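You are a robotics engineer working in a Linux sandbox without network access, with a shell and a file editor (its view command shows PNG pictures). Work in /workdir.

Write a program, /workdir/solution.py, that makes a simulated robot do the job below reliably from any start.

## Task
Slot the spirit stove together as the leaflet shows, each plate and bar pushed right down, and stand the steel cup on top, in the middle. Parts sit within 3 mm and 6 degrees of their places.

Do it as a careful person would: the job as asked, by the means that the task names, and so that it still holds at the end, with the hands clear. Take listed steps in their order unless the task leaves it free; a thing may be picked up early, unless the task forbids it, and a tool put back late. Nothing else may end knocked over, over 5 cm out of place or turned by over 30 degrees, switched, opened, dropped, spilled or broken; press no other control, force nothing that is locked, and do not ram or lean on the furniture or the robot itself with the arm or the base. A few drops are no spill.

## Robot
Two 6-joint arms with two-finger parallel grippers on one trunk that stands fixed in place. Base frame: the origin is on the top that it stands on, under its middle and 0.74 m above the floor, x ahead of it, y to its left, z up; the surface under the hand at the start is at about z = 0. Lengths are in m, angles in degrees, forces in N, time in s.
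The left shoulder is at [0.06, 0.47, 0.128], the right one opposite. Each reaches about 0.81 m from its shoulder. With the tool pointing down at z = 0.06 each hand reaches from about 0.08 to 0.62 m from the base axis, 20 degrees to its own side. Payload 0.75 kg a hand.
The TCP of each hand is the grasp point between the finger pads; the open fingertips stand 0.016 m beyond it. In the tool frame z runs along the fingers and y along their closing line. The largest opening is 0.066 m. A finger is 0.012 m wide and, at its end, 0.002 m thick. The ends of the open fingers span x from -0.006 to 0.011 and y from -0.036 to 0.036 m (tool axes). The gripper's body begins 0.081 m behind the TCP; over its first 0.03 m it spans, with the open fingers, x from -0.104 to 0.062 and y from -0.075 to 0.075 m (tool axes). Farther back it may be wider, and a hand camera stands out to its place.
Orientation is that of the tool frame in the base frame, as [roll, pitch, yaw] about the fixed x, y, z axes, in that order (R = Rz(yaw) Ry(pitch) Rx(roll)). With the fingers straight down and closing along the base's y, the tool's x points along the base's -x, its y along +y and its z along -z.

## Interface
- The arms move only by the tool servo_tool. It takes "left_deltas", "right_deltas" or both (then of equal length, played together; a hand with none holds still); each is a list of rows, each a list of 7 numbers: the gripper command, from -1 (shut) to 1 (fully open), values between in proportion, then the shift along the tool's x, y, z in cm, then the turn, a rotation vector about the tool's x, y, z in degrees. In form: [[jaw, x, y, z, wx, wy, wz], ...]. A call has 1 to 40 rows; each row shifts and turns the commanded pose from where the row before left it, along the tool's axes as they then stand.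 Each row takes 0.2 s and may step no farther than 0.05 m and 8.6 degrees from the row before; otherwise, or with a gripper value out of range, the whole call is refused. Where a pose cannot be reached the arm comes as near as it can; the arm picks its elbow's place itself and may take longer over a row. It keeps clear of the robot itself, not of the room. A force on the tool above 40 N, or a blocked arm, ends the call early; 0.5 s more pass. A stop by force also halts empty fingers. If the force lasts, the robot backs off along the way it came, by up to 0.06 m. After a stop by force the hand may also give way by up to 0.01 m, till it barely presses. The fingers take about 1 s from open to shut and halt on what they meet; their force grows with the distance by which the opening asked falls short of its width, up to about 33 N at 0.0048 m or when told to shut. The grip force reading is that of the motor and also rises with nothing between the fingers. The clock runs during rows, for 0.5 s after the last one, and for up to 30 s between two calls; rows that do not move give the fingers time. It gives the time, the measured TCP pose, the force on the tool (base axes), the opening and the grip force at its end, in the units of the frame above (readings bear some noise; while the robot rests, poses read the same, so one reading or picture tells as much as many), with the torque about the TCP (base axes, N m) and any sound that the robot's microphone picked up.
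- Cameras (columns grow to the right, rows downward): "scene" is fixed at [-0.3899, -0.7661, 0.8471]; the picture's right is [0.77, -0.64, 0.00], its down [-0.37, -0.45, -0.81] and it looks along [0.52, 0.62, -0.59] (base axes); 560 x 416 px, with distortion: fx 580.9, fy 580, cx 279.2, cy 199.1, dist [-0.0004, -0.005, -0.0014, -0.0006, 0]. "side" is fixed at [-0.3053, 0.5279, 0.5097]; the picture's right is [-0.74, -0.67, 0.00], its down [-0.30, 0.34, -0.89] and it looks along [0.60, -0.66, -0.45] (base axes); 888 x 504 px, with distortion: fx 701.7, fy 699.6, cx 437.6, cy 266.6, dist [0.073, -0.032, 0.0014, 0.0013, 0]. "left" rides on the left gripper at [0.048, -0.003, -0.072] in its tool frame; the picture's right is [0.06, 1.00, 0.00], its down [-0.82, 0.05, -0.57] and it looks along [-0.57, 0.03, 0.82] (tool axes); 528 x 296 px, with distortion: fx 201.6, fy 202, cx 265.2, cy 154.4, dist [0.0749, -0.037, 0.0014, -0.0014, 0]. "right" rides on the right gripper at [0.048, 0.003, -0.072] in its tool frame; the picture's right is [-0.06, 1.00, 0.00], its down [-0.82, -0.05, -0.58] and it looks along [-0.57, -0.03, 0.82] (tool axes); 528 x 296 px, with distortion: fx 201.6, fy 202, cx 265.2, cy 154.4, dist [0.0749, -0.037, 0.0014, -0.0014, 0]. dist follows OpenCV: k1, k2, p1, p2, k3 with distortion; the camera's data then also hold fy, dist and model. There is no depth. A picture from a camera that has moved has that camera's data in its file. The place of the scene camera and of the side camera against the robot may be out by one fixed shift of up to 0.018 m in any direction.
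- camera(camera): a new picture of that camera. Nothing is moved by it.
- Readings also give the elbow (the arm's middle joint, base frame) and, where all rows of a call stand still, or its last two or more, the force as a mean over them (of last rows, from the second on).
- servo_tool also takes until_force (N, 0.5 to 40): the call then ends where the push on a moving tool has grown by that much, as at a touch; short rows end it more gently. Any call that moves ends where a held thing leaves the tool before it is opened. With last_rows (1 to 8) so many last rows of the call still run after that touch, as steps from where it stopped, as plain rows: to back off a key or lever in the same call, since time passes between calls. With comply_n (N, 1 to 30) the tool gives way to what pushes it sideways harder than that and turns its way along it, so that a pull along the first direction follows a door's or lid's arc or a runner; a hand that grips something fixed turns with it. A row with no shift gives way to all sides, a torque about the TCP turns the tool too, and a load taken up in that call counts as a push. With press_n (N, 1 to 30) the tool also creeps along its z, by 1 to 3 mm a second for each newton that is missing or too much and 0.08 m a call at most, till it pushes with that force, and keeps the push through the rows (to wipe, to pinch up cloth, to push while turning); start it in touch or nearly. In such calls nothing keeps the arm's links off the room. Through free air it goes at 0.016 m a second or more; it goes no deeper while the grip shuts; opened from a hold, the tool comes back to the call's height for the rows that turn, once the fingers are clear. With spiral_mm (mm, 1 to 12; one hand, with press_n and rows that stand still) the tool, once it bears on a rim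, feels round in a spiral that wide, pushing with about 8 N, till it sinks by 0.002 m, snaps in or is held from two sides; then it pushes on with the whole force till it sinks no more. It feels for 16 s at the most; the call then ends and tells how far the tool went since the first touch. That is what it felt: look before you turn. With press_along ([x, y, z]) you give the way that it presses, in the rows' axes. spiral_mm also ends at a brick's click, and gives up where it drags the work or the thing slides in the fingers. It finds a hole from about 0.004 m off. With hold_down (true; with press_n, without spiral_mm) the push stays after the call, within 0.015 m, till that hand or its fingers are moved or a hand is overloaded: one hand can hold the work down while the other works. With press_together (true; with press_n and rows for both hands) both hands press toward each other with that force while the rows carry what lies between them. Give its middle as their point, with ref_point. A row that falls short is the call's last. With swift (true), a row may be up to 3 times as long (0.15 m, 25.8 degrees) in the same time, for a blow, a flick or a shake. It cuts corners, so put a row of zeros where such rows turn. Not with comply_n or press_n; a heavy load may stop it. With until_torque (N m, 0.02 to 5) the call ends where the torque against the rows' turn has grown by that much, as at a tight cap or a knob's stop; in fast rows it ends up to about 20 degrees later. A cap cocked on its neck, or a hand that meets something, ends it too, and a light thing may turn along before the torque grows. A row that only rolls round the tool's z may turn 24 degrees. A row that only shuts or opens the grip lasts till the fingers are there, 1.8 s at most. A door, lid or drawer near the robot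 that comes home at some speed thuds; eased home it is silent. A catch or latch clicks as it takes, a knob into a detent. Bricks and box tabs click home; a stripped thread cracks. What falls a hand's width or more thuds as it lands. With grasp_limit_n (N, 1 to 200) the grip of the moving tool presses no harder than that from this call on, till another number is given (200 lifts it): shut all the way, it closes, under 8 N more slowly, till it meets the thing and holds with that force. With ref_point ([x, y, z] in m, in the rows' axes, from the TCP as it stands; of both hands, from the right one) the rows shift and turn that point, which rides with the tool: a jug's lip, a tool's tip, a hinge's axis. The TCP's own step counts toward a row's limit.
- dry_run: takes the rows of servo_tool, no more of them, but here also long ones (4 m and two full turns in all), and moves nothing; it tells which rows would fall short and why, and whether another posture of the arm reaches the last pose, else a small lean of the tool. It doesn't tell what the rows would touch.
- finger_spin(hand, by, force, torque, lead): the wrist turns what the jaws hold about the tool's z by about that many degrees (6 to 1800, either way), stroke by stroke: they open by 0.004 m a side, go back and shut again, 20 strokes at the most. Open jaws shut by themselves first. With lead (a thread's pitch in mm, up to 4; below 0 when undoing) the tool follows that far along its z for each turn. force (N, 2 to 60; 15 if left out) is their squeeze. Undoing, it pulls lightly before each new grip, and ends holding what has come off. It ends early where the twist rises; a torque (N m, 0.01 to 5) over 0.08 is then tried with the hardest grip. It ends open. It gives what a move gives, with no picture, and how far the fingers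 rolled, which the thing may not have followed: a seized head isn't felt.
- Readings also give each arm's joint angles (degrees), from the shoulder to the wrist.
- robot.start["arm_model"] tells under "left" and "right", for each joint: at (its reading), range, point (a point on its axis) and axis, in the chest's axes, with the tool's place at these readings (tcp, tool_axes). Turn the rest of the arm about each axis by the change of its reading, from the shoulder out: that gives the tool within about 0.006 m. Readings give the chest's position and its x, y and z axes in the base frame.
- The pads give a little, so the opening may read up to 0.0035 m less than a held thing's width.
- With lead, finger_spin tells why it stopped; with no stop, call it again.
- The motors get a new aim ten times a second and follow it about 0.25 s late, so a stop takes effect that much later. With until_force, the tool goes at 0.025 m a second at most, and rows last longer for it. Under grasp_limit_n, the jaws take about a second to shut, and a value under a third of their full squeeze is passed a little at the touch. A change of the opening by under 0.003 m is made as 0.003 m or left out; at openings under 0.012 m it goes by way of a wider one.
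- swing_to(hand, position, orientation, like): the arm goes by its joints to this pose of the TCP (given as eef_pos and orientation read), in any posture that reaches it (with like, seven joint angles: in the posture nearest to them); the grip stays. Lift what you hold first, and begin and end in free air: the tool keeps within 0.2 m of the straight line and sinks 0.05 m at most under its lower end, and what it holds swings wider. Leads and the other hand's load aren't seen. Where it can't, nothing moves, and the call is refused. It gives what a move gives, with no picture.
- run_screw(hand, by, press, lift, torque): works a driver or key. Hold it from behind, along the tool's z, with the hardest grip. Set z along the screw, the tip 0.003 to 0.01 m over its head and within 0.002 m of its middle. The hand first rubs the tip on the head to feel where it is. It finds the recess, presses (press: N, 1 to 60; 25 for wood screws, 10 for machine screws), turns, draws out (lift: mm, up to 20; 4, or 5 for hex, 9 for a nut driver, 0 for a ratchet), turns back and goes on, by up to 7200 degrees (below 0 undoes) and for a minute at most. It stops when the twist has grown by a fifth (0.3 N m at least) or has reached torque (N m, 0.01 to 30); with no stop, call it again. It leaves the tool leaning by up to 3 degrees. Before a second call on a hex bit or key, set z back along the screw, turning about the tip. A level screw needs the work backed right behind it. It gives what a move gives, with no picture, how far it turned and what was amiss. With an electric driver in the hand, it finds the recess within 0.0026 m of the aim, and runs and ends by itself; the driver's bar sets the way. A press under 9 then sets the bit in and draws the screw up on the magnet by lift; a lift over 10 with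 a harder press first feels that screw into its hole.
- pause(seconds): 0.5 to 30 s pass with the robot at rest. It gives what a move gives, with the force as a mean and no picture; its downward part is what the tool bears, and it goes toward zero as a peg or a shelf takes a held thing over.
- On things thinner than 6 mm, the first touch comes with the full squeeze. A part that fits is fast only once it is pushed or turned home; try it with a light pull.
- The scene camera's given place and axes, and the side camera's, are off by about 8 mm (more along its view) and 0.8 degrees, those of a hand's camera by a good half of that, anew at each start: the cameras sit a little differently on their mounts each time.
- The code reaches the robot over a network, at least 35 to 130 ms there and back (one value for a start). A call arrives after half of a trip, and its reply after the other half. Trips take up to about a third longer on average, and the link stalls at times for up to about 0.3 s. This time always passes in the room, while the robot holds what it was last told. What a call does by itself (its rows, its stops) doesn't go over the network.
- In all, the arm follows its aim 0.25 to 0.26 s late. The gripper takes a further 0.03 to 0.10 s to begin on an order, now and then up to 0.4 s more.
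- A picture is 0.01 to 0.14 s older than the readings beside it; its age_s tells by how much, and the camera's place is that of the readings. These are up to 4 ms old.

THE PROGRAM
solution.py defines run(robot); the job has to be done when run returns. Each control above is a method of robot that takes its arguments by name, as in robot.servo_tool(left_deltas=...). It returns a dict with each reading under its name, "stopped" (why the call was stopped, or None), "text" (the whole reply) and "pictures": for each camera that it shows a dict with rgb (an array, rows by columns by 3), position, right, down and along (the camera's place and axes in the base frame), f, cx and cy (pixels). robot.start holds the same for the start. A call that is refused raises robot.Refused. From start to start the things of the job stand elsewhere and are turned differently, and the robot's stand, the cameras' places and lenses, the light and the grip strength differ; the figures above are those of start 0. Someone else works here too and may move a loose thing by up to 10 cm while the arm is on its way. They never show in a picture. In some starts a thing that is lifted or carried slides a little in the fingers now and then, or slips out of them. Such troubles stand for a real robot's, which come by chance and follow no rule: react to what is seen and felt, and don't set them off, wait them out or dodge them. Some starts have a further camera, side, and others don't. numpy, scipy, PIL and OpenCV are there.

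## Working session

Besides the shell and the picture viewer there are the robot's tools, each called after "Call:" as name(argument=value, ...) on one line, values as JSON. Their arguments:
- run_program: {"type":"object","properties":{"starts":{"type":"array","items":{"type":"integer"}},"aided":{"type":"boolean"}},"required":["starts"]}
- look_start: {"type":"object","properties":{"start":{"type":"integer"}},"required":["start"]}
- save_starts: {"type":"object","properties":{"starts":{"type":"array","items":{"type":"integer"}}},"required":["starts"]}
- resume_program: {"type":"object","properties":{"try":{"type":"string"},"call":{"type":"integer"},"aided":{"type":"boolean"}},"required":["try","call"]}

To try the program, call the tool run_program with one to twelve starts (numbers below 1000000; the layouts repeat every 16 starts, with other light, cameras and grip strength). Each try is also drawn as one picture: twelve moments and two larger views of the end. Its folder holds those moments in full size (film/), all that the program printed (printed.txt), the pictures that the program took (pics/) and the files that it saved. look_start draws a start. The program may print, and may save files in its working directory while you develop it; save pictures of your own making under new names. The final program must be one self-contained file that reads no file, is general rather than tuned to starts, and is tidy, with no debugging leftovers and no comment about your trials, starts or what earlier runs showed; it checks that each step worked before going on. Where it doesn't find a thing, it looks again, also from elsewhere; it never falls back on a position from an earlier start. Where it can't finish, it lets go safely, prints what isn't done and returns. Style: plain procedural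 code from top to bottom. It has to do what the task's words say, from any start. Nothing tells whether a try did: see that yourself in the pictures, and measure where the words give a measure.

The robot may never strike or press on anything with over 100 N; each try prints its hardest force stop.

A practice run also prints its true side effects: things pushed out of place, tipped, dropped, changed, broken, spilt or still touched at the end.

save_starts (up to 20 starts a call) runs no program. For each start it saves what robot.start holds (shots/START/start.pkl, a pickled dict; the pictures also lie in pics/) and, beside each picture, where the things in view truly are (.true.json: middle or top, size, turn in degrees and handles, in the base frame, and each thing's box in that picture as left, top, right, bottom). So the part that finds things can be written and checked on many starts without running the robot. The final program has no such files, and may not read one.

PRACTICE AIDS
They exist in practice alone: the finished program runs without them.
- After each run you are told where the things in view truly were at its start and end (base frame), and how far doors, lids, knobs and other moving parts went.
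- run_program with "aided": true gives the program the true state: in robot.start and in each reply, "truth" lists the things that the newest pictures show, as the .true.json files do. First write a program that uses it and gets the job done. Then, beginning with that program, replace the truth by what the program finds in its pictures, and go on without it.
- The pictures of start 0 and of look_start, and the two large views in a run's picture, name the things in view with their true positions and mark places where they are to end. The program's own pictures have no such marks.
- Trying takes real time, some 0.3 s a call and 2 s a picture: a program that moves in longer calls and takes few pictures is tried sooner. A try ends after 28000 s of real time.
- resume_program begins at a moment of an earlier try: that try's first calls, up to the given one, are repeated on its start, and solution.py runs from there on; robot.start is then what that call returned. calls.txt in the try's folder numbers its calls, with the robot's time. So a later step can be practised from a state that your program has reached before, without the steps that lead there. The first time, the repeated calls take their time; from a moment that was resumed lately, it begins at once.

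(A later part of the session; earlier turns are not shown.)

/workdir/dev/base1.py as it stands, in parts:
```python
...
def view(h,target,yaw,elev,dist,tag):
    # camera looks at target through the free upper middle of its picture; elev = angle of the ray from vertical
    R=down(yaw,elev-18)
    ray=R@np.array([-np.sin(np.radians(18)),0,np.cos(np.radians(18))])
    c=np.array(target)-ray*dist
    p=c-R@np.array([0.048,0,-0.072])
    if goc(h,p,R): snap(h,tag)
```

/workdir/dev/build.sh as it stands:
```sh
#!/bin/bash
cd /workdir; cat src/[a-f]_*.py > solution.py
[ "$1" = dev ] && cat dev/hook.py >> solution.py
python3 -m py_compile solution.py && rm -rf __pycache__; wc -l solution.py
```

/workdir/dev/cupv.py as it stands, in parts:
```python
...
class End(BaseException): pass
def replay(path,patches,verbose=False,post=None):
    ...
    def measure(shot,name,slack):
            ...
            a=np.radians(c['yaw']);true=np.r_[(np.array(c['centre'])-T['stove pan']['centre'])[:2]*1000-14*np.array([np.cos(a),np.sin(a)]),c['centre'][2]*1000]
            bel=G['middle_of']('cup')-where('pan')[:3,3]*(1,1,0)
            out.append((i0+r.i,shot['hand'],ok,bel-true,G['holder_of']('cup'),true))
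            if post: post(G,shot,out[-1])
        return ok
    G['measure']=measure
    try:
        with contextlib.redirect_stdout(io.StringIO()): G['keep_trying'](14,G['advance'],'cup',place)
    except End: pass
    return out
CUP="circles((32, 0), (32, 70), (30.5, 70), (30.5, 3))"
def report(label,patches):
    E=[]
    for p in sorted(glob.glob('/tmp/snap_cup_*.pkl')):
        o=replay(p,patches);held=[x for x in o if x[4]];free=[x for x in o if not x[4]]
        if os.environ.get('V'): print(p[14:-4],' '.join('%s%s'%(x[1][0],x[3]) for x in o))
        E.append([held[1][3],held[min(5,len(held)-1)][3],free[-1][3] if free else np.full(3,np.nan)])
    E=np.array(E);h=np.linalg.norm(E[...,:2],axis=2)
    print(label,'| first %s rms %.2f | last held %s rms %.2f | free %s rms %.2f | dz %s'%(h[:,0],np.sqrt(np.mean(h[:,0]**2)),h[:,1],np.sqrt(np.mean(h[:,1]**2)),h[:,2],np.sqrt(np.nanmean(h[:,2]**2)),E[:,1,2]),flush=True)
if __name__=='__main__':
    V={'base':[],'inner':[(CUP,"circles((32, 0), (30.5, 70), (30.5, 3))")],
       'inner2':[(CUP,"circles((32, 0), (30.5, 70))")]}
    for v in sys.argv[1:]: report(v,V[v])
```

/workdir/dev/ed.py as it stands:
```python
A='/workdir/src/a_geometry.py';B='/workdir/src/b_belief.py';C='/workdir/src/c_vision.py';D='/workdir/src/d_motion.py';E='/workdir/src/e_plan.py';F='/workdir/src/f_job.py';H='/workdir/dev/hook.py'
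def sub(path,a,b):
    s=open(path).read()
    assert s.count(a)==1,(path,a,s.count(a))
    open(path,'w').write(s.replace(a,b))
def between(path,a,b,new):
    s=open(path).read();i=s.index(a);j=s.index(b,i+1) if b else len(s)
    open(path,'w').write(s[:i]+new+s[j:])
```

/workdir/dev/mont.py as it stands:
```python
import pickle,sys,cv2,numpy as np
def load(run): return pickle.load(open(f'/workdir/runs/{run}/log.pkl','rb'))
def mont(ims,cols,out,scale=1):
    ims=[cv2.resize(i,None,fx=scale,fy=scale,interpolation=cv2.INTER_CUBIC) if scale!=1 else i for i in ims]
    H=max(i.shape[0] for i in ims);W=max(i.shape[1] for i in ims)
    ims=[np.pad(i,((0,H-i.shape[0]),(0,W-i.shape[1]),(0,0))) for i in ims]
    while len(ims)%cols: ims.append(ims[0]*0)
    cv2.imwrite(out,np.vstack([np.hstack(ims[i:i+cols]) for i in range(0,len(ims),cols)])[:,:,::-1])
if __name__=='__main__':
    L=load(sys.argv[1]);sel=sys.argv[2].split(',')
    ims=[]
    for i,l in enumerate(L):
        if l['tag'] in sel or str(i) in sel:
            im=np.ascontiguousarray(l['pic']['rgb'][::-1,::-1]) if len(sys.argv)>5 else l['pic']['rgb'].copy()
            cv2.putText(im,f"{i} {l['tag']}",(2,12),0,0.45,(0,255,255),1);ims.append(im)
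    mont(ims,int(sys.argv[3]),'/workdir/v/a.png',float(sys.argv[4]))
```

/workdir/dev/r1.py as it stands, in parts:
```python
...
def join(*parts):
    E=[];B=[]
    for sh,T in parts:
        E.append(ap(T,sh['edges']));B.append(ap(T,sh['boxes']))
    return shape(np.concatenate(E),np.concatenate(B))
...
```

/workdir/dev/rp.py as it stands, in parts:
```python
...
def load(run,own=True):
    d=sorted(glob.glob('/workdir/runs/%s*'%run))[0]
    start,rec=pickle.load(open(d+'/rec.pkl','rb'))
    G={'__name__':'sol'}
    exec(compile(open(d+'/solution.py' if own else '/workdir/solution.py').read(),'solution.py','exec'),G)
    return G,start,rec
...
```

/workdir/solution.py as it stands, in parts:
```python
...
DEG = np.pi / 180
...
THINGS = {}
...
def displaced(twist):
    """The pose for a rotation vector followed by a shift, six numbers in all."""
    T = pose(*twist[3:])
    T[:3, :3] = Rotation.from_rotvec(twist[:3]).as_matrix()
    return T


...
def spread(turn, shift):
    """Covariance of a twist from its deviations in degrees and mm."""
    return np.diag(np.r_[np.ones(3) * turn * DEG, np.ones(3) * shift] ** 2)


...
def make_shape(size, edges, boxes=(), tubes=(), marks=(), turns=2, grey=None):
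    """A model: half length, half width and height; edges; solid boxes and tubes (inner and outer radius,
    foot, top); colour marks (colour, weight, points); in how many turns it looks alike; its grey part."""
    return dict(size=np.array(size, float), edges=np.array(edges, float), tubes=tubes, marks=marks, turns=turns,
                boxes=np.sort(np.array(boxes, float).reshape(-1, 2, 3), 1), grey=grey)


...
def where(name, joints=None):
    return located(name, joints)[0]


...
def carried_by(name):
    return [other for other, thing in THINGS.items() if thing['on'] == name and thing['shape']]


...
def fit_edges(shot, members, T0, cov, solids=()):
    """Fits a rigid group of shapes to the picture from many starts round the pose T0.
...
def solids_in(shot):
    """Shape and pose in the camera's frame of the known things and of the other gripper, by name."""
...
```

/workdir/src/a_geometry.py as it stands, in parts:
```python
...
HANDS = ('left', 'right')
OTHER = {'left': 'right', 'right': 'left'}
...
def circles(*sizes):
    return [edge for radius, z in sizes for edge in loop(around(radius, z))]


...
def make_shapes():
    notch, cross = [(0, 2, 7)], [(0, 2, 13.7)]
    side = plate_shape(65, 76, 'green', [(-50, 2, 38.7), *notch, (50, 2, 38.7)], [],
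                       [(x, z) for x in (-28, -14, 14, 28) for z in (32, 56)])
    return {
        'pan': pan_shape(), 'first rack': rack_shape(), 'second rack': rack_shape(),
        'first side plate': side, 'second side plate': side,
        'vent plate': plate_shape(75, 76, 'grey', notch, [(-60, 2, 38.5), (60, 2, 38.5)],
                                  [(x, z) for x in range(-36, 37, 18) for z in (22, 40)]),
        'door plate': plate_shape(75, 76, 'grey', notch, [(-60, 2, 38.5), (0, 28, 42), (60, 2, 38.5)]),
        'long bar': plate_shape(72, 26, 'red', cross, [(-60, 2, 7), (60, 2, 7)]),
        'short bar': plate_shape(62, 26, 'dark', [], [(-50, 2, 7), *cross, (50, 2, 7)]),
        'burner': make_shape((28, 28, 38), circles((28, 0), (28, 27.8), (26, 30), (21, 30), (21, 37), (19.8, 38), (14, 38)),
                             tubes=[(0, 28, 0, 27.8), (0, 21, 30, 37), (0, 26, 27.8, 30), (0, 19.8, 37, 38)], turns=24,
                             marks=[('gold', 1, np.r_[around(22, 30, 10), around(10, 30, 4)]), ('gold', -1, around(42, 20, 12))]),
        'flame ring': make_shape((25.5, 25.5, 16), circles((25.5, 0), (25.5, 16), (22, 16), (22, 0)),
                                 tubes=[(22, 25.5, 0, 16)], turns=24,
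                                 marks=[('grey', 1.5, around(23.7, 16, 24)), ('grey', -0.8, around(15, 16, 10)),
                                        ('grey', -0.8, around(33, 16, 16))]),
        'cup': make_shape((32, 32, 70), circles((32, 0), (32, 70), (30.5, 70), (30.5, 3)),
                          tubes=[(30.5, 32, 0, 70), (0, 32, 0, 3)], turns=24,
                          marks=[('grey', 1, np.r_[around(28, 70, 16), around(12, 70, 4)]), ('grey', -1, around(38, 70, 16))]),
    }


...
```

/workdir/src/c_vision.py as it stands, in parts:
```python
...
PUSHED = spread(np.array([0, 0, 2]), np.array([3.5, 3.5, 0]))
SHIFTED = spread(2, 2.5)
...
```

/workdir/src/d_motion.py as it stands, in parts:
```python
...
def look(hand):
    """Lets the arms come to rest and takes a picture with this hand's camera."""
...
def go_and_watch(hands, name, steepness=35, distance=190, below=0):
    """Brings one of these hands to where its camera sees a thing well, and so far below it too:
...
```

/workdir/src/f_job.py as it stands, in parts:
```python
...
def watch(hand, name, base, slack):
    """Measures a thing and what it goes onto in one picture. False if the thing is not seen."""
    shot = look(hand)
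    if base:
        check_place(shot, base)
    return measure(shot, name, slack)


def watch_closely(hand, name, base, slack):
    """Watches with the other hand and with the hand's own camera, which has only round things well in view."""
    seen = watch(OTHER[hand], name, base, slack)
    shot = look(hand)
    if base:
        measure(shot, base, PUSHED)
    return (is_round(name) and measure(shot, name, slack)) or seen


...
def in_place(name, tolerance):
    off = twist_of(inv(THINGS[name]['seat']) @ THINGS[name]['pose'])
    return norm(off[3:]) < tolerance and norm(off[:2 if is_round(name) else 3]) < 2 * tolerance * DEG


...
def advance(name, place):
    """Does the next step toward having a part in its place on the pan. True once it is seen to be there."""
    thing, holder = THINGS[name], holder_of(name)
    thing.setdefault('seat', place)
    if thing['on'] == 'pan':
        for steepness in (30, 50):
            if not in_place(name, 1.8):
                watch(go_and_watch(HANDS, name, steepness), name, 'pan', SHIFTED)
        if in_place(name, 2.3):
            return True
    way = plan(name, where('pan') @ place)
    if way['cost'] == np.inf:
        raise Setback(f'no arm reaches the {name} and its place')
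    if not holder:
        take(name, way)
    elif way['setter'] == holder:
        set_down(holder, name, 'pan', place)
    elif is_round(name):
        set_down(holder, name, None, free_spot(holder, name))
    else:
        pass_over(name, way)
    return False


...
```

```bash
cd /workdir && export OMP_NUM_THREADS=1 OPENBLAS_NUM_THREADS=1; python3 - <<'E'
import sys;sys.path.insert(0,'dev')
from ed import *
p='dev/cupv.py'
sub(p,"    except End: pass\n","    except (End,KeyError): pass\n    if verbose: print('\\n'.join(l for l in G['_OUT'] if 'fit' in l or 'SET' in l))\n")
from cupv import *
replay('/tmp/snap_cup_019_start3.pkl',[(CUP,"circles((32, 0), (30.5, 70), (30.5, 3))")],True)
print()
replay('/tmp/snap_cup_019_start3.pkl',[],True)
E
```

```text
  0    0.0     fit left/cup share 0.66 len 517 tw [-0.  -0.  -0.3 -0.5 -0.9  0.5] chi 1
  0    0.0     fit left/cup share 0.13 len 514 tw [ 0.   0.  -0.  -0.3  0.4  0.1] chi 1
  0    0.0     fit left/cup share 0.28 len 471 tw [ 0.1 -0.   1.   7.7  7.  -0.1] chi 0
  0    0.0     fit left/cup share 0.21 len 715 tw [ -0.1  -0.   -0.1 -12.4   5.5   0.6] chi 1
  0    0.0     fit left/cup share 0.23 len 527 tw [  0.    0.   -1.6 -16.7   4.6   0. ] chi 0
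  0    0.0 SETBACK the cup is not where it was
  0    0.0     fit left/cup share 0.17 len 260 tw [ 0.  -0.1 -0.   1.3  0.5  0.1] chi 1
  0    0.0     fit left/cup share 0.69 len 241 tw [-0.   0.  -0.   0.2 -1.  -0. ] chi 0
  0    0.0     fit left/cup share 0.28 len 195 tw [-0.  -0.  -0.   3.   8.5  0.1] chi 0
  0    0.0     fit left/cup share 0.33 len 285 tw [ 0.   0.  -0.   0.8  0.8 -0.1] chi 0
  0    0.0     fit left/cup share 0.71 len 505 tw [-0.1 -0.1 -4.6  0.4 -1.6  0.6] chi 2
  0    0.0     fit left/cup share 0.67 len 537 tw [-0.  -0.3 -0.2 -0.  -0.2  0.4] chi 1
  0    0.0 SETBACK the left fingers did not get to their place
  0    0.0     fit left/cup share 0.10 len 44 tw [-0.  -0.   0.   0.1 -0.1 -0.1] chi 0
  0    0.0 SETBACK the cup is not where it was
  0    0.0     fit left/cup share 0.06 len 48 tw [-0. -0.  0. -0. -0. -0.] chi 0
  0    0.0     fit right/cup share 0.27 len 140 tw [ 0.  -0.1 -0.   2.4 -2.9  0.3] chi 0
  0    0.0     fit right/cup share 0.33 len 236 tw [ 0.1 -0.1  0.  -1.   0.7  0.8] chi 0
  0    0.0     fit right/cup share 0.13 len 146 tw [ 0.  -0.  -0.  -1.9 -4.   0.2] chi 0

  0    0.0     fit left/cup share 0.69 len 791 tw [-0.1  0.1  0.2 -0.4 -0.9  0.4] chi 1
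  0    0.0     fit left/cup share 0.10 len 774 tw [ 0.  -0.  -0.   0.   0.3  0. ] chi 1
  0    0.0     fit left/cup share 0.27 len 569 tw [-0.1  0.   0.2 -6.5 -8.3 -0.1] chi 0
  0    0.0     fit left/cup share 0.20 len 1102 tw [ -0.    0.    0.1 -12.1   4.2   0.4] chi 0
  0    0.0     fit left/cup share 0.22 len 681 tw [  0.   -0.1   0.6 -18.4   2.8   0.1] chi 0
  0    0.0 SETBACK the cup is not where it was
  0    0.0     fit left/cup share 0.22 len 384 tw [  0.    0.    0.  -27.2  13.5   0. ] chi 780
  0    0.0     fit left/cup share 0.70 len 362 tw [-0.1 -0.  -0.   0.4 -0.6 -0. ] chi 0
  0    0.0     fit left/cup share 0.23 len 337 tw [ 0.  -0.  -0.  -1.  -5.3  0. ] chi 0
  0    0.0     fit left/cup share 0.32 len 429 tw [ 0.   0.1  0.   1.3  1.8 -0.2] chi 0
  0    0.0     fit left/cup share 0.76 len 786 tw [-0.1  0.  -1.8 -0.5 -1.9  0.7] chi 3
  0    0.0     fit left/cup share 0.71 len 807 tw [-0.1 -0.2 -0.6 -0.1 -0.3  0.2] chi 1
  0    0.0     fit right/pan share 0.66 len 2267 tw [ 0.  -0.1 -0.1 -0.3 -0.2 -0.7] chi 1
  0    0.0     fit right/cup share 0.75 len 324 tw [-1.8 -1.1 -0.   0.4  0.6 -1. ] chi 1
  0    0.0     fit left/pan share 0.63 len 2357 tw [-0.4 -0.2 -0.2  0.1 -0.3 -0.9] chi 6
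  0    0.0     fit left/cup share 0.68 len 747 tw [ 1.5  0.9 -0.2  0.1  0.8  0.9] chi 12
  0    0.0     fit right/pan share 0.68 len 2115 tw [-0.1 -0.1  0.   0.2 -0.2  0.1] chi 0
  0    0.0     fit right/cup share 0.80 len 326 tw [-0.3 -0.5  0.   0.3 -0.2 -0.3] chi 1
  0    0.0     fit left/pan share 0.62 len 2451 tw [-0.  -0.  -0.1 -0.1  0.2 -0.8] chi 2
  0    0.0     fit left/cup share 0.68 len 744 tw [ 0.2  0.1  0.  -0.2  0.2  0.2] chi 2
  0    0.0     fit right/pan share 0.68 len 2073 tw [-0.  -0.   0.1  0.4 -0.2 -0. ] chi 1
  0    0.0     fit right/cup share 0.77 len 328 tw [-0.4 -0.7  0.   0.3 -0.1 -0.6] chi 3
  0    0.0     fit left/pan share 0.62 len 2456 tw [ 0.  -0.1 -0.  -0.1  0.1 -0.7] chi 1
  0    0.0     fit left/cup share 0.67 len 744 tw [ 0.2 -0.   0.1 -0.1  0.2  0.2] chi 1
  0    0.0     fit right/pan share 0.68 len 2023 tw [-0.  -0.1  0.1 -0.2 -0.2 -0.1] chi 1
  0    0.0     fit right/cup share 0.78 len 330 tw [-0.3 -0.5 -0.  -0.1 -0.1 -0. ] chi 2
  0    0.0     fit right/pan share 0.67 len 2407 tw [ 0.  -0.1  0.   0.1 -0.  -0.1] chi 0
  0    0.0     fit right/cup share 0.77 len 382 tw [-0.6 -1.1  0.   1.1  0.  -0.3] chi 7
  0    0.0     fit left/pan share 0.62 len 2971 tw [-0.4 -0.1  0.1  0.2 -0.1 -0.5] chi 6
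  0    0.0     fit left/cup share 0.72 len 760 tw [-0.  -0.1  0.1  0.7 -0.3  0.9] chi 2
  0    0.0 SET cup [-0.1 -0.3  0.   1.4 -0.1  0.2]
```

```bash
cd /workdir && export OMP_NUM_THREADS=1 OPENBLAS_NUM_THREADS=1; cat > dev/snap2.py <<'E'
import sys;sys.path.insert(0,'/workdir/dev')
from rp import *
for p in sorted(glob.glob('/tmp/snap_cup_*.pkl')):
    run=p[14:-4];G={'__name__':'s'};exec(open('/workdir/runs/%s/solution.py'%run).read(),G)
    d,place,i0,rec=pickle.load(open(p,'rb'))
    for k in d: G[k].update(d[k])
    class R:
        Refused=KeyError;i=0
        def __getattr__(s,n):
            def f(**k):
                s.i+=1;assert rec[s.i-1][0]==n;return rec[s.i-1][2]
            return f
    r=G['STATE']['robot']=R()
    def adv(n,place):
        if G['holder_of'](n): return True
        return G['advance'](n,place)
    G['keep_trying'](14,adv,'cup',place)
    pickle.dump(({k:G[k] for k in('ARMS','THINGS')}|{'STATE':{k:v for k,v in G['STATE'].items() if k!='robot'}},place,i0+r.i,rec[r.i:]),open(p,'wb'));print(run,i0+r.i)
E
python3 dev/snap2.py; time (V=1 python3 dev/cupv.py inner2 > /tmp/o1 & V=1 python3 dev/cupv.py inner > /tmp/o2; wait); cat /tmp/o1 /tmp/o2
```

```text
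019_start1 533
Setback: the cup is not where it was
019_start3 507
020_start10 514
020_start6 513
020_start8 532
020_start9 547
019_start1 r[ 0.2  1.3 -1. ] l[0.8 0.6 0.3] r[ 0.3  0.9 -0.3] l[ 0.6  0.3 -0.4] r[0.4 0.9 0.1] l[ 0.6  0.9 -0.4] r[-0.1  0.9 -0.8] r[ 0.1  1.2 -0.2] l[ 0.1  1.1 -0.1]
019_start3 r[ 0.5 -1.5  3. ] l[0.3 0.9 1.2] r[0.3 0.1 0.6] l[0.2 0.5 1.2] r[ 0.2 -0.1  0.4] l[0.1 0.2 0.9] r[0.4 0.4 0.8] r[-0.2  1.8  0.1] l[-0.1  0.7  0.4]
020_start10 r[-0.6  2.3 -0.9] l[-0.3  0.8  0.7] r[0.4 1.4 0.6] l[0.4 1.  1.2] r[0.2 1.1 0.5] l[0.2 1.4 0. ] r[-0.3  0.8  0.4] r[-0.4  1.5  0. ] l[-0.3  1.4  0.2]
020_start6 r[0.6 0.3 1.7] l[0.6 0.4 1.6] r[ 0.9 -0.2  2.4] l[0.7 0.6 1.5] r[0.6 1.  1.1] l[0.7 0.3 0.6] r[0.6 1.1 0.9] r[0.  2.  0.1] l[0.3 1.2 0.3]
020_start8 l[ 0.5 -3.  -2.5] r[ 0.7 -0.9 -0.8] l[ 1.1 -0.9 -0.1] r[ 1.4 -1.4 -0.8] l[ 1.  -1.2 -1.1] r[ 1.2 -1.3 -0.7] l[ 1.  -1.3 -1. ] l[ 1.2 -1.3 -0.3] r[ 1.2 -1.  -0.2]
020_start9 r[-0.3 -0.1  1.8] l[-0.2 -0.5  1. ] r[ 0.6 -0.8  1.2] l[ 0.4 -0.5  0.7] r[-0.3  0.   1.6] l[-0.3 -0.2  0.9] r[ 0.1 -1.   1.1] r[-0.4  1.1 -0.1] l[0.3 0.  0.3]
inner2 | first [1.  0.9 0.8 0.7 1.2 0.5] rms 0.88 | last held [1.  0.3 1.4 0.8 1.8 0.3] rms 1.09 | free [1.1 0.7 1.4 1.2 1.5 0.3] rms 1.13 | dz [-0.4  0.9  0.   0.6 -0.7  0.9]
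019_start1 r[ 0.2  1.3 -1. ] l[0.8 0.6 0.3] r[ 0.3  0.9 -0.3] l[ 0.6  0.3 -0.4] r[0.4 0.9 0.1] l[ 0.6  0.9 -0.4] r[-0.1  0.9 -0.8] r[ 0.1  1.2 -0.2] l[ 0.1  1.1 -0.1]
019_start3 r[ 0.5 -1.5  3. ] l[0.2 0.9 1.1] r[0.2 0.2 0.6] l[0.1 0.5 1.1] r[ 0.2 -0.   0.3] l[0.1 0.3 0.8] r[0.4 0.5 0.8] r[-0.2  1.8  0.1] l[-0.1  0.9  0.4]
020_start10 r[-0.6  2.3 -0.9] l[-0.3  0.9  0.2] r[0.4 1.7 0.2] l[0.3 1.2 0.7] r[0.2 1.4 0.2] l[ 0.2  1.6 -0.4] r[-0.4  1.   0.1] r[-0.4  1.5 -0. ] l[-0.2  1.4  0.2]
020_start6 r[0.6 0.3 1.7] l[0.7 0.2 0.5] r[0.9 1.1 0.7] l[0.7 0.4 0.1] r[0.6 1.1 0.6] l[ 0.8  0.4 -0. ] r[0.7 1.1 0.2] r[0.1 1.9 0.1] l[0.3 1.3 0.3]
020_start8 l[ 0.5 -3.  -2.5] r[ 0.7 -1.  -0.9] l[ 1.1 -1.  -0.1] r[ 1.4 -1.5 -0.8] l[ 0.9 -1.3 -1.1] r[ 1.2 -1.4 -0.7] l[ 1.  -1.4 -1. ] l[ 1.2 -1.2 -0.3] r[ 1.1 -1.  -0.2]
020_start9 r[-0.3 -0.1  1.8] l[-0.2 -0.4  0.8] r[ 0.5 -0.7  1. ] l[ 0.4 -0.4  0.5] r[-0.3  0.1  1.5] l[-0.3 -0.1  0.8] r[ 0.2 -0.9  1. ] r[-0.3  1.1 -0.1] l[0.3 0.1 0.2]
inner | first [1.  0.9 1.  0.7 1.2 0.4] rms 0.91 | last held [1.  0.3 1.6 0.8 1.8 0.3] rms 1.14 | free [1.1 0.9 1.4 1.3 1.5 0.4] rms 1.15 | dz [-0.4  0.8 -0.4 -0.  -0.7  0.8]
real	0m37.609s
user	1m13.153s
sys	0m0.940s
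```

```bash
cd /workdir && export OMP_NUM_THREADS=1 OPENBLAS_NUM_THREADS=1; cat > dev/cupw.py <<'E'
import sys;sys.path.insert(0,'/workdir/dev')
from cupv import *
inv=np.linalg.inv
KEEP=[]
def post(G,shot,o):
    if o[4]: return
    KEEP.append((G,shot,o))
for p in sorted(glob.glob('/tmp/snap_cup_*.pkl')):
    replay(p,[(CUP,"circles((32, 0), (30.5, 70), (30.5, 3))")],post=post)
    G=KEEP[-1][0]
    pickle.dump(({k:G[k] for k in('ARMS','THINGS')}|{'STATE':{k:v for k,v in G['STATE'].items() if k!='robot'}},[(s,o) for g,s,o in KEEP[-2:]]),open(p.replace('snap_cup','end'),'wb'))
E
python3 dev/cupw.py; cat > dev/cupx.py <<'E'
import sys,pickle,glob,numpy as np
np.set_printoptions(precision=1,suppress=True,linewidth=200);inv=np.linalg.inv
G={'__name__':'s'};exec(open('/workdir/solution.py').read(),G);globals().update({k:G[k] for k in G if k[0]!='_'})
for p in sorted(glob.glob('/tmp/end_*.pkl')):
    d,shots=pickle.load(open(p,'rb'))
    for k in d: G[k].update(d[k])
    for shot,o in shots:
        S=solids_in(shot);P=S['pan'][1];Rw=where('pan')[:3,:3]
        def fit(names,T0,cov):
            mem=[(S[n][0],inv(P)@S[n][1]) for n in names];oth=[(s,T0@inv(P)@a) for n,(s,a) in S.items() if n not in names]
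            f=fit_edges(shot,mem,T0,cov,oth);return T0@displaced(f['twist']),f
        riders=[n for n in carried_by('pan') if n!='cup']
        A,f=fit(['pan']+riders,P,spread(1,3))
        eye=inv(A)[:3,3];v=-eye*(1,1,0)/norm(eye[:2]);B=np.array([v,np.cross((0,0,1),v),(0,0,1)])
        true=Rw.T@(o[5]*(1,1,0));c=THINGS['cup']['pose'][:3,3]*(1,1,0)
        out=[]
        for cov in(spread(0.01,np.array([2,2,0.01])),spread(0.01,2)):
            C,g=fit(['cup'],A,cov);out.append(B@(g['twist'][3:]+c-true))
        for names in(['pan'],[n for n in riders if 'plate' in n],[n for n in riders if 'bar' in n]):
            C,g=fit(names,A,spread(0.01,1.5));out.append(B@g['twist'][3:])
        print(p[9:-4],shot['hand'][0],'az %4.0f el %2.0f d %3.0f'%(np.degrees(np.arctan2(*(Rw@v)[1::-1])),np.degrees(np.arctan2(eye[2]-164,norm(eye[:2]))),norm(eye-(0,0,164))),'grp',np.r_[B@f['twist'][:3]/DEG,B@f['twist'][3:]],'cup zfix',out[0][:2],'free',out[1],'pan',out[2],'plates',out[3],'bars',out[4])
E
python3 dev/cupx.py
```

```text
019_start1 r az  110 el 20 d 221 grp [ 0.1 -0.2  0.1 -1.5  0.2  1.6] cup zfix [ 1.3 -0.6] free [ 3.8 -0.5 -2. ] pan [ 0.   0.7 -0.2] plates [-0.3  0.   0.3] bars [ 1.3 -0.6 -1. ]
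019_start1 l az  -36 el 50 d 132 grp [ 0.5 -0.2  0.7  0.9  0.2 -1.6] cup zfix [0.5 1.4] free [-0.9  2.   1.4] pan [0. 0. 0.] plates [-0.1 -0.   0.1] bars [-0.2  0.7 -0.5]
019_start3 r az   97 el 20 d 267 grp [ 0.  -0.1  0.   0.4  0.1 -0.2] cup zfix [1.3 0.1] free [0.9 0.1 0.3] pan [ 0.  -0.2  0.2] plates [ 0.3  0.1 -0.2] bars [-0.9 -0.1  0.6]
019_start3 l az  -85 el 67 d 146 grp [-0.   0.3 -0.  -0.2 -0.  -1.5] cup zfix [-0.3  0.5] free [-1.6 -0.2  2.3] pan [-0.1 -0.2 -1.4] plates [ 0.1 -0.1  0.3] bars [-0.   0.4 -0.5]
020_start10 r az  109 el 31 d 266 grp [ 0.1  0.2  0.   0.   0.2 -0.4] cup zfix [1.2 0.3] free [ 2.4  0.3 -1.1] pan [ 0.6 -0.  -0.4] plates [-0.1 -0.1  0.1] bars [-0.1  0.1  0.2]
020_start10 l az  -32 el 59 d 127 grp [-0.4  1.  -0.3 -1.  -0.5 -0.5] cup zfix [-1.7  0.3] free [-3.7  0.1  1.9] pan [-0.4 -0.1 -0.5] plates [ 0.2 -0.  -0.1] bars [-0.2 -0.1 -0.1]
020_start6 r az   97 el 19 d 266 grp [ 0.1  0.1  0.   0.1  0.  -0.2] cup zfix [1.2 0.1] free [ 1.8  0.1 -0.4] pan [ 0.1 -0.2 -0.1] plates [-0.3 -0.   0.3] bars [ 0.8  0.1 -0.7]
020_start6 l az  -90 el 68 d 139 grp [ 0.2  0.  -0.  -0.2  0.  -0. ] cup zfix [-0.6  0.6] free [-0.7  0.6  0.6] pan [ 0.1 -0.1  0.2] plates [-0.1  0.  -0.1] bars [ 0.5  0.1 -0.7]
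020_start8 l az  -85 el 30 d 268 grp [ 0.2  0.3  0.1  0.2  0.3 -0.9] cup zfix [1.6 1.5] free [ 2.4  1.5 -0.6] pan [0.4 0.2 0.1] plates [-0.2 -0.2  0.3] bars [ 0.   0.6 -1.2]
020_start8 r az   74 el 65 d 136 grp [-0.8  0.5 -0.1 -0.9 -0.8 -0.1] cup zfix [-1.1 -3. ] free [-1.3 -3.   0.5] pan [-0.  -0.1 -1. ] plates [-0.3  0.1 -0.5] bars [ 0.9 -0.5 -1.3]
020_start9 r az  121 el 20 d 271 grp [-0.3 -0.1 -0.  -0.2 -0.2  0.3] cup zfix [ 1.  -0.9] free [ 1.7 -0.8 -0.6] pan [-0.5  0.   0.1] plates [ 0.7  0.2 -0.7] bars [ 0.4 -0.7  0.4]
020_start9 l az  -19 el 66 d 149 grp [-0.2 -0.3  0.   0.2 -0.  -0. ] cup zfix [ 1.  -0.2] free [ 0.9 -0.2  0.5] pan [-0.   0.2 -0.6] plates [ 0.1 -0.1  0.4] bars [-0.6  0.8 -0.3]
```

```bash
cd /workdir && export OMP_NUM_THREADS=1 OPENBLAS_NUM_THREADS=1; cat > dev/cupy.py <<'E'
import sys,pickle,glob,numpy as np
np.set_printoptions(precision=1,suppress=True,linewidth=200);inv=np.linalg.inv
G={'__name__':'s'};exec(open('/workdir/solution.py').read(),G);globals().update({k:G[k] for k in G if k[0]!='_'})
V={}
for b in((32,0),(31.4,0.6),(31,1)):
  for t in(((30.5,70),),((30.3,69.7),),((30.5,70),(32,69.6))):
    V[b,t]=make_shape((32,32,70),circles(b,*t,(30.5,3)),tubes=[(30.5,32,b[1]*3,t[0][1]),(0,b[0],b[1],3)])
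R={k:[] for k in V}
for p in sorted(glob.glob('/tmp/end_*.pkl')):
    d,shots=pickle.load(open(p,'rb'))
    for k in d: G[k].update(d[k])
    for shot,o in shots:
        S=solids_in(shot);P=S['pan'][1];Rw=where('pan')[:3,:3]
        def fit(names,T0,cov):
            mem=[(S[n][0],inv(P)@S[n][1]) for n in names];oth=[(s,T0@inv(P)@a) for n,(s,a) in S.items() if n not in names]
            f=fit_edges(shot,mem,T0,cov,oth);return T0@displaced(f['twist']),f
        riders=[n for n in carried_by('pan') if n!='cup']
        A,f=fit(['pan']+riders,P,spread(0.3,1))
        eye=inv(A)[:3,3];v=-eye*(1,1,0)/norm(eye[:2]);B=np.array([v,np.cross((0,0,1),v),(0,0,1)])
        true=Rw.T@(o[5]*(1,1,0));c=THINGS['cup']['pose'][:3,3]*(1,1,0)
        for key,shape in V.items():
            S['cup']=(shape,S['cup'][1]);out=[]
            for cov in(spread(0.01,np.array([2,2,0.01])),spread(0.01,2)):
                C,g=fit(['cup'],A,cov);out.append(B@(g['twist'][3:]+c-true))
            R[key].append(np.r_[out[0][:2],out[1],g['share']*10])
for key in V:
    r=np.array(R[key]);print(key,'OBS',r[::2].mean(0),r[::2].std(0)[:5],'OWN',r[1::2].mean(0),r[1::2].std(0)[:5])
E
python3 dev/cupy.py
```

```text
((32, 0), ((30.5, 70),)) OBS [ 1.2  0.1  2.2  0.1 -0.7  7.5] [0.2 0.7 0.8 0.7 0.6] OWN [-0.6 -0.2 -0.8 -0.2  0.8  7.3] [0.8 1.2 0.9 1.2 0.7]
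((32, 0), ((30.3, 69.7),)) OBS [ 1.4  0.1  1.9  0.1 -0.4  7.7] [0.2 0.7 0.8 0.7 0.6] OWN [-0.5 -0.2 -1.2 -0.2  1.8  7.2] [0.6 1.3 0.9 1.2 0.7]
((32, 0), ((30.5, 70), (32, 69.6))) OBS [ 1.6  0.1  1.9  0.1 -0.3  6.9] [0.4 0.7 1.4 0.7 1.2] OWN [-0.5 -0.1 -0.7 -0.1  0.9  7.3] [0.8 1.2 0.8 1.2 0.6]
((31.4, 0.6), ((30.5, 70),)) OBS [ 0.6  0.1  1.1  0.1 -0.4  7.5] [0.4 0.7 0.8 0.7 0.6] OWN [-0.6 -0.2 -0.9 -0.2  0.8  7.4] [0.8 1.2 0.9 1.2 0.7]
((31.4, 0.6), ((30.3, 69.7),)) OBS [ 0.7  0.1  0.8  0.1 -0.1  7.7] [0.4 0.7 0.7 0.7 0.5] OWN [-0.4 -0.2 -1.2 -0.2  1.8  7.3] [0.6 1.3 0.9 1.2 0.7]
((31.4, 0.6), ((30.5, 70), (32, 69.6))) OBS [0.7 0.1 0.6 0.1 0.1 6.8] [0.6 0.6 1.4 0.6 1.1] OWN [-0.3 -0.1 -0.7 -0.2  0.9  7.4] [0.6 1.2 0.8 1.2 0.7]
((31, 1), ((30.5, 70),)) OBS [ 0.1  0.1  0.3  0.1 -0.2  7.4] [0.5 0.7 0.9 0.7 0.6] OWN [-0.6 -0.2 -0.9 -0.2  0.8  7.4] [0.8 1.2 0.9 1.2 0.7]
((31, 1), ((30.3, 69.7),)) OBS [0.3 0.1 0.1 0.1 0.2 7.5] [0.6 0.7 0.7 0.7 0.5] OWN [-0.4 -0.2 -1.2 -0.2  1.8  7.3] [0.6 1.3 0.9 1.2 0.7]
((31, 1), ((30.5, 70), (32, 69.6))) OBS [-0.   0.1  0.5  0.1 -0.5  6.8] [0.4 0.6 0.8 0.7 0.4] OWN [-0.5 -0.3 -0.7 -0.2  0.9  7.4] [0.7 1.2 0.8 1.2 0.7]
```

```bash
cd /workdir && export OMP_NUM_THREADS=1 OPENBLAS_NUM_THREADS=1; python3 - <<'E'
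import sys;sys.path.insert(0,'dev')
from ed import *
sub(A,"""circles((32, 0), (32, 70), (30.5, 70), (30.5, 3)),
                          tubes=[(30.5, 32, 0, 70), (0, 32, 0, 3)], turns=24,""","""circles((31, 1), (30.5, 70), (30.5, 3)),
                          tubes=[(30.5, 32, 3, 70), (0, 31, 1, 3)], turns=24,""")
between('dev/cupv.py','CUP=','def report','CUP="circles((31, 1), (30.5, 70), (30.5, 3))"\n')
between('dev/cupv.py','    V={','    for v in sys','''    V={'base':[],'outer':[(CUP,"circles((31, 1), (32, 69.6), (30.5, 70), (30.5, 3))")],
       'nobottom':[(CUP,"circles((31, 1), (30.5, 70))")],
       'noownpan':[("    if base:\\n        measure(shot, base, PUSHED)\\n","")]}
''')
E
dev/build.sh dev; (V=1 python3 dev/cupv.py base > /tmp/o1; python3 dev/cupv.py nobottom >> /tmp/o1) & python3 dev/cupv.py outer noownpan > /tmp/o2; wait; cat /tmp/o1 /tmp/o2
```

```text
1652 solution.py
019_start1 r[ 0.9 -0.5 -0.8] l[ 0.8  0.5 -0.1] r[ 0.5  0.6 -0.8] l[ 0.7  0.1 -0.9] r[ 0.6  0.6 -0.5] l[ 0.6  0.7 -0.9] r[ 0.1  0.6 -1.3] r[ 0.5  0.1 -0.2] l[ 0.4  0.2 -0.2]
019_start3 r[ 0.4 -0.6  0.5] l[0.2 0.7 0.2] r[ 0.2 -0.  -0.1] l[0.1 0.4 0.6] r[ 0.1 -0.2 -0.2] l[0.1 0.1 0.4] r[0.4 0.3 0.3] r[-0.   0.9  0.1] l[-0.   0.7  0.2]
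020_start10 r[ 0.   0.8 -0.6] l[-0.3  0.8  0.1] r[ 0.4  1.4 -0.1] l[0.3 1.1 0.4] r[ 0.2  1.1 -0.2] l[ 0.2  1.4 -0.8] r[-0.3  0.8 -0.3] r[-0.1  0.8 -0. ] l[-0.   1.   0.1]
020_start6 r[ 0.5  1.  -0.5] l[ 0.6  0.1 -0.4] r[ 0.9  0.9 -0. ] l[ 0.7  0.3 -0.5] r[ 0.6  0.9 -0. ] l[ 0.7  0.2 -0.6] r[ 0.6  1.  -0.4] r[0.3 0.9 0.1] l[0.3 0.9 0.1]
020_start8 l[ 0.4 -2.3 -2.4] r[ 0.8 -0.8 -1.1] l[ 1.  -0.7 -0.3] r[ 1.3 -1.4 -1. ] l[ 0.9 -1.1 -1.4] r[ 1.1 -1.3 -1. ] l[ 0.9 -1.4 -1.2] l[ 1.2 -0.8 -0.3] r[ 1.1 -0.9 -0.3]
020_start9 r[-0.2 -0.2  0. ] l[ 0.  -0.6  0. ] r[ 0.8 -1.   0.1] l[ 0.6 -1.  -0.2] r[-0.  -0.4  0.7] l[-0.  -0.4  0. ] r[ 0.4 -1.2  0.4] r[ 0.4  0.1 -0.1] l[ 0.4 -0.1 -0. ]
base | first [1.  0.7 0.9 0.6 1.1 0.6] rms 0.84 | last held [0.9 0.1 1.4 0.7 1.7 0.4] rms 1.05 | free [0.5 0.7 1.  1.  1.4 0.4] rms 0.88 | dz [-0.9  0.4 -0.8 -0.6 -1.   0. ]
nobottom | first [1.  0.1 0.6 0.6 1.  0.6] rms 0.72 | last held [0.9 0.3 1.3 0.7 1.7 0.5] rms 1.02 | free [0.5 0.7 1.1 1.  1.4 0.5] rms 0.91 | dz [-0.9  0.5 -0.3  0.1 -1.   0.1]
outer | first [1.1 0.9 1.  0.7 1.1 0.5] rms 0.92 | last held [0.9 0.3 1.4 0.8 1.9 0.4] rms 1.09 | free [0.5 0.9 0.8 1.2 1.3 0.3] rms 0.90 | dz [-0.6  0.8 -0.3 -0.2 -0.8  0.2]
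noownpan | first [1.1 0.3 0.2 0.9 1.2 0.8] rms 0.85 | last held [0.9 0.7 0.8 0.9 0.9 0.7] rms 0.83 | free [0.6 0.3 0.8 0.6 1.1 0.6] rms 0.73 | dz [-0.2  0.5 -0.4 -0.2 -0.7 -0. ]
```

```bash
cd /workdir && export OMP_NUM_THREADS=1 OPENBLAS_NUM_THREADS=1; python3 - <<'E'
import sys;sys.path.insert(0,'dev')
from ed import *
sub(F,'''    """Watches with the other hand and with the hand's own camera, which has only round things well in view."""
    seen = watch(OTHER[hand], name, base, slack)
    shot = look(hand)
    if base:
''','''    """Watches with the other hand and with the hand's own camera, which has only round things well in view
    and from which the cup hides the stove."""
    seen = watch(OTHER[hand], name, base, slack)
    shot = look(hand)
    if base and name != 'cup':
''')
sub(F,'''        for steepness in (30, 50):
            if not in_place(name, 1.8):
                watch(go_and_watch(HANDS, name, steepness), name, 'pan', SHIFTED)
        if in_place(name, 2.3):''','''        tolerance = 1.9 if name == 'cup' else 2.3
        for steepness in (30, 50):
            if not in_place(name, tolerance - 0.5):
                watch(go_and_watch(HANDS, name, steepness), name, 'pan', SHIFTED)
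        if in_place(name, tolerance):''')
E
dev/build.sh dev
```

```text
1654 solution.py
```

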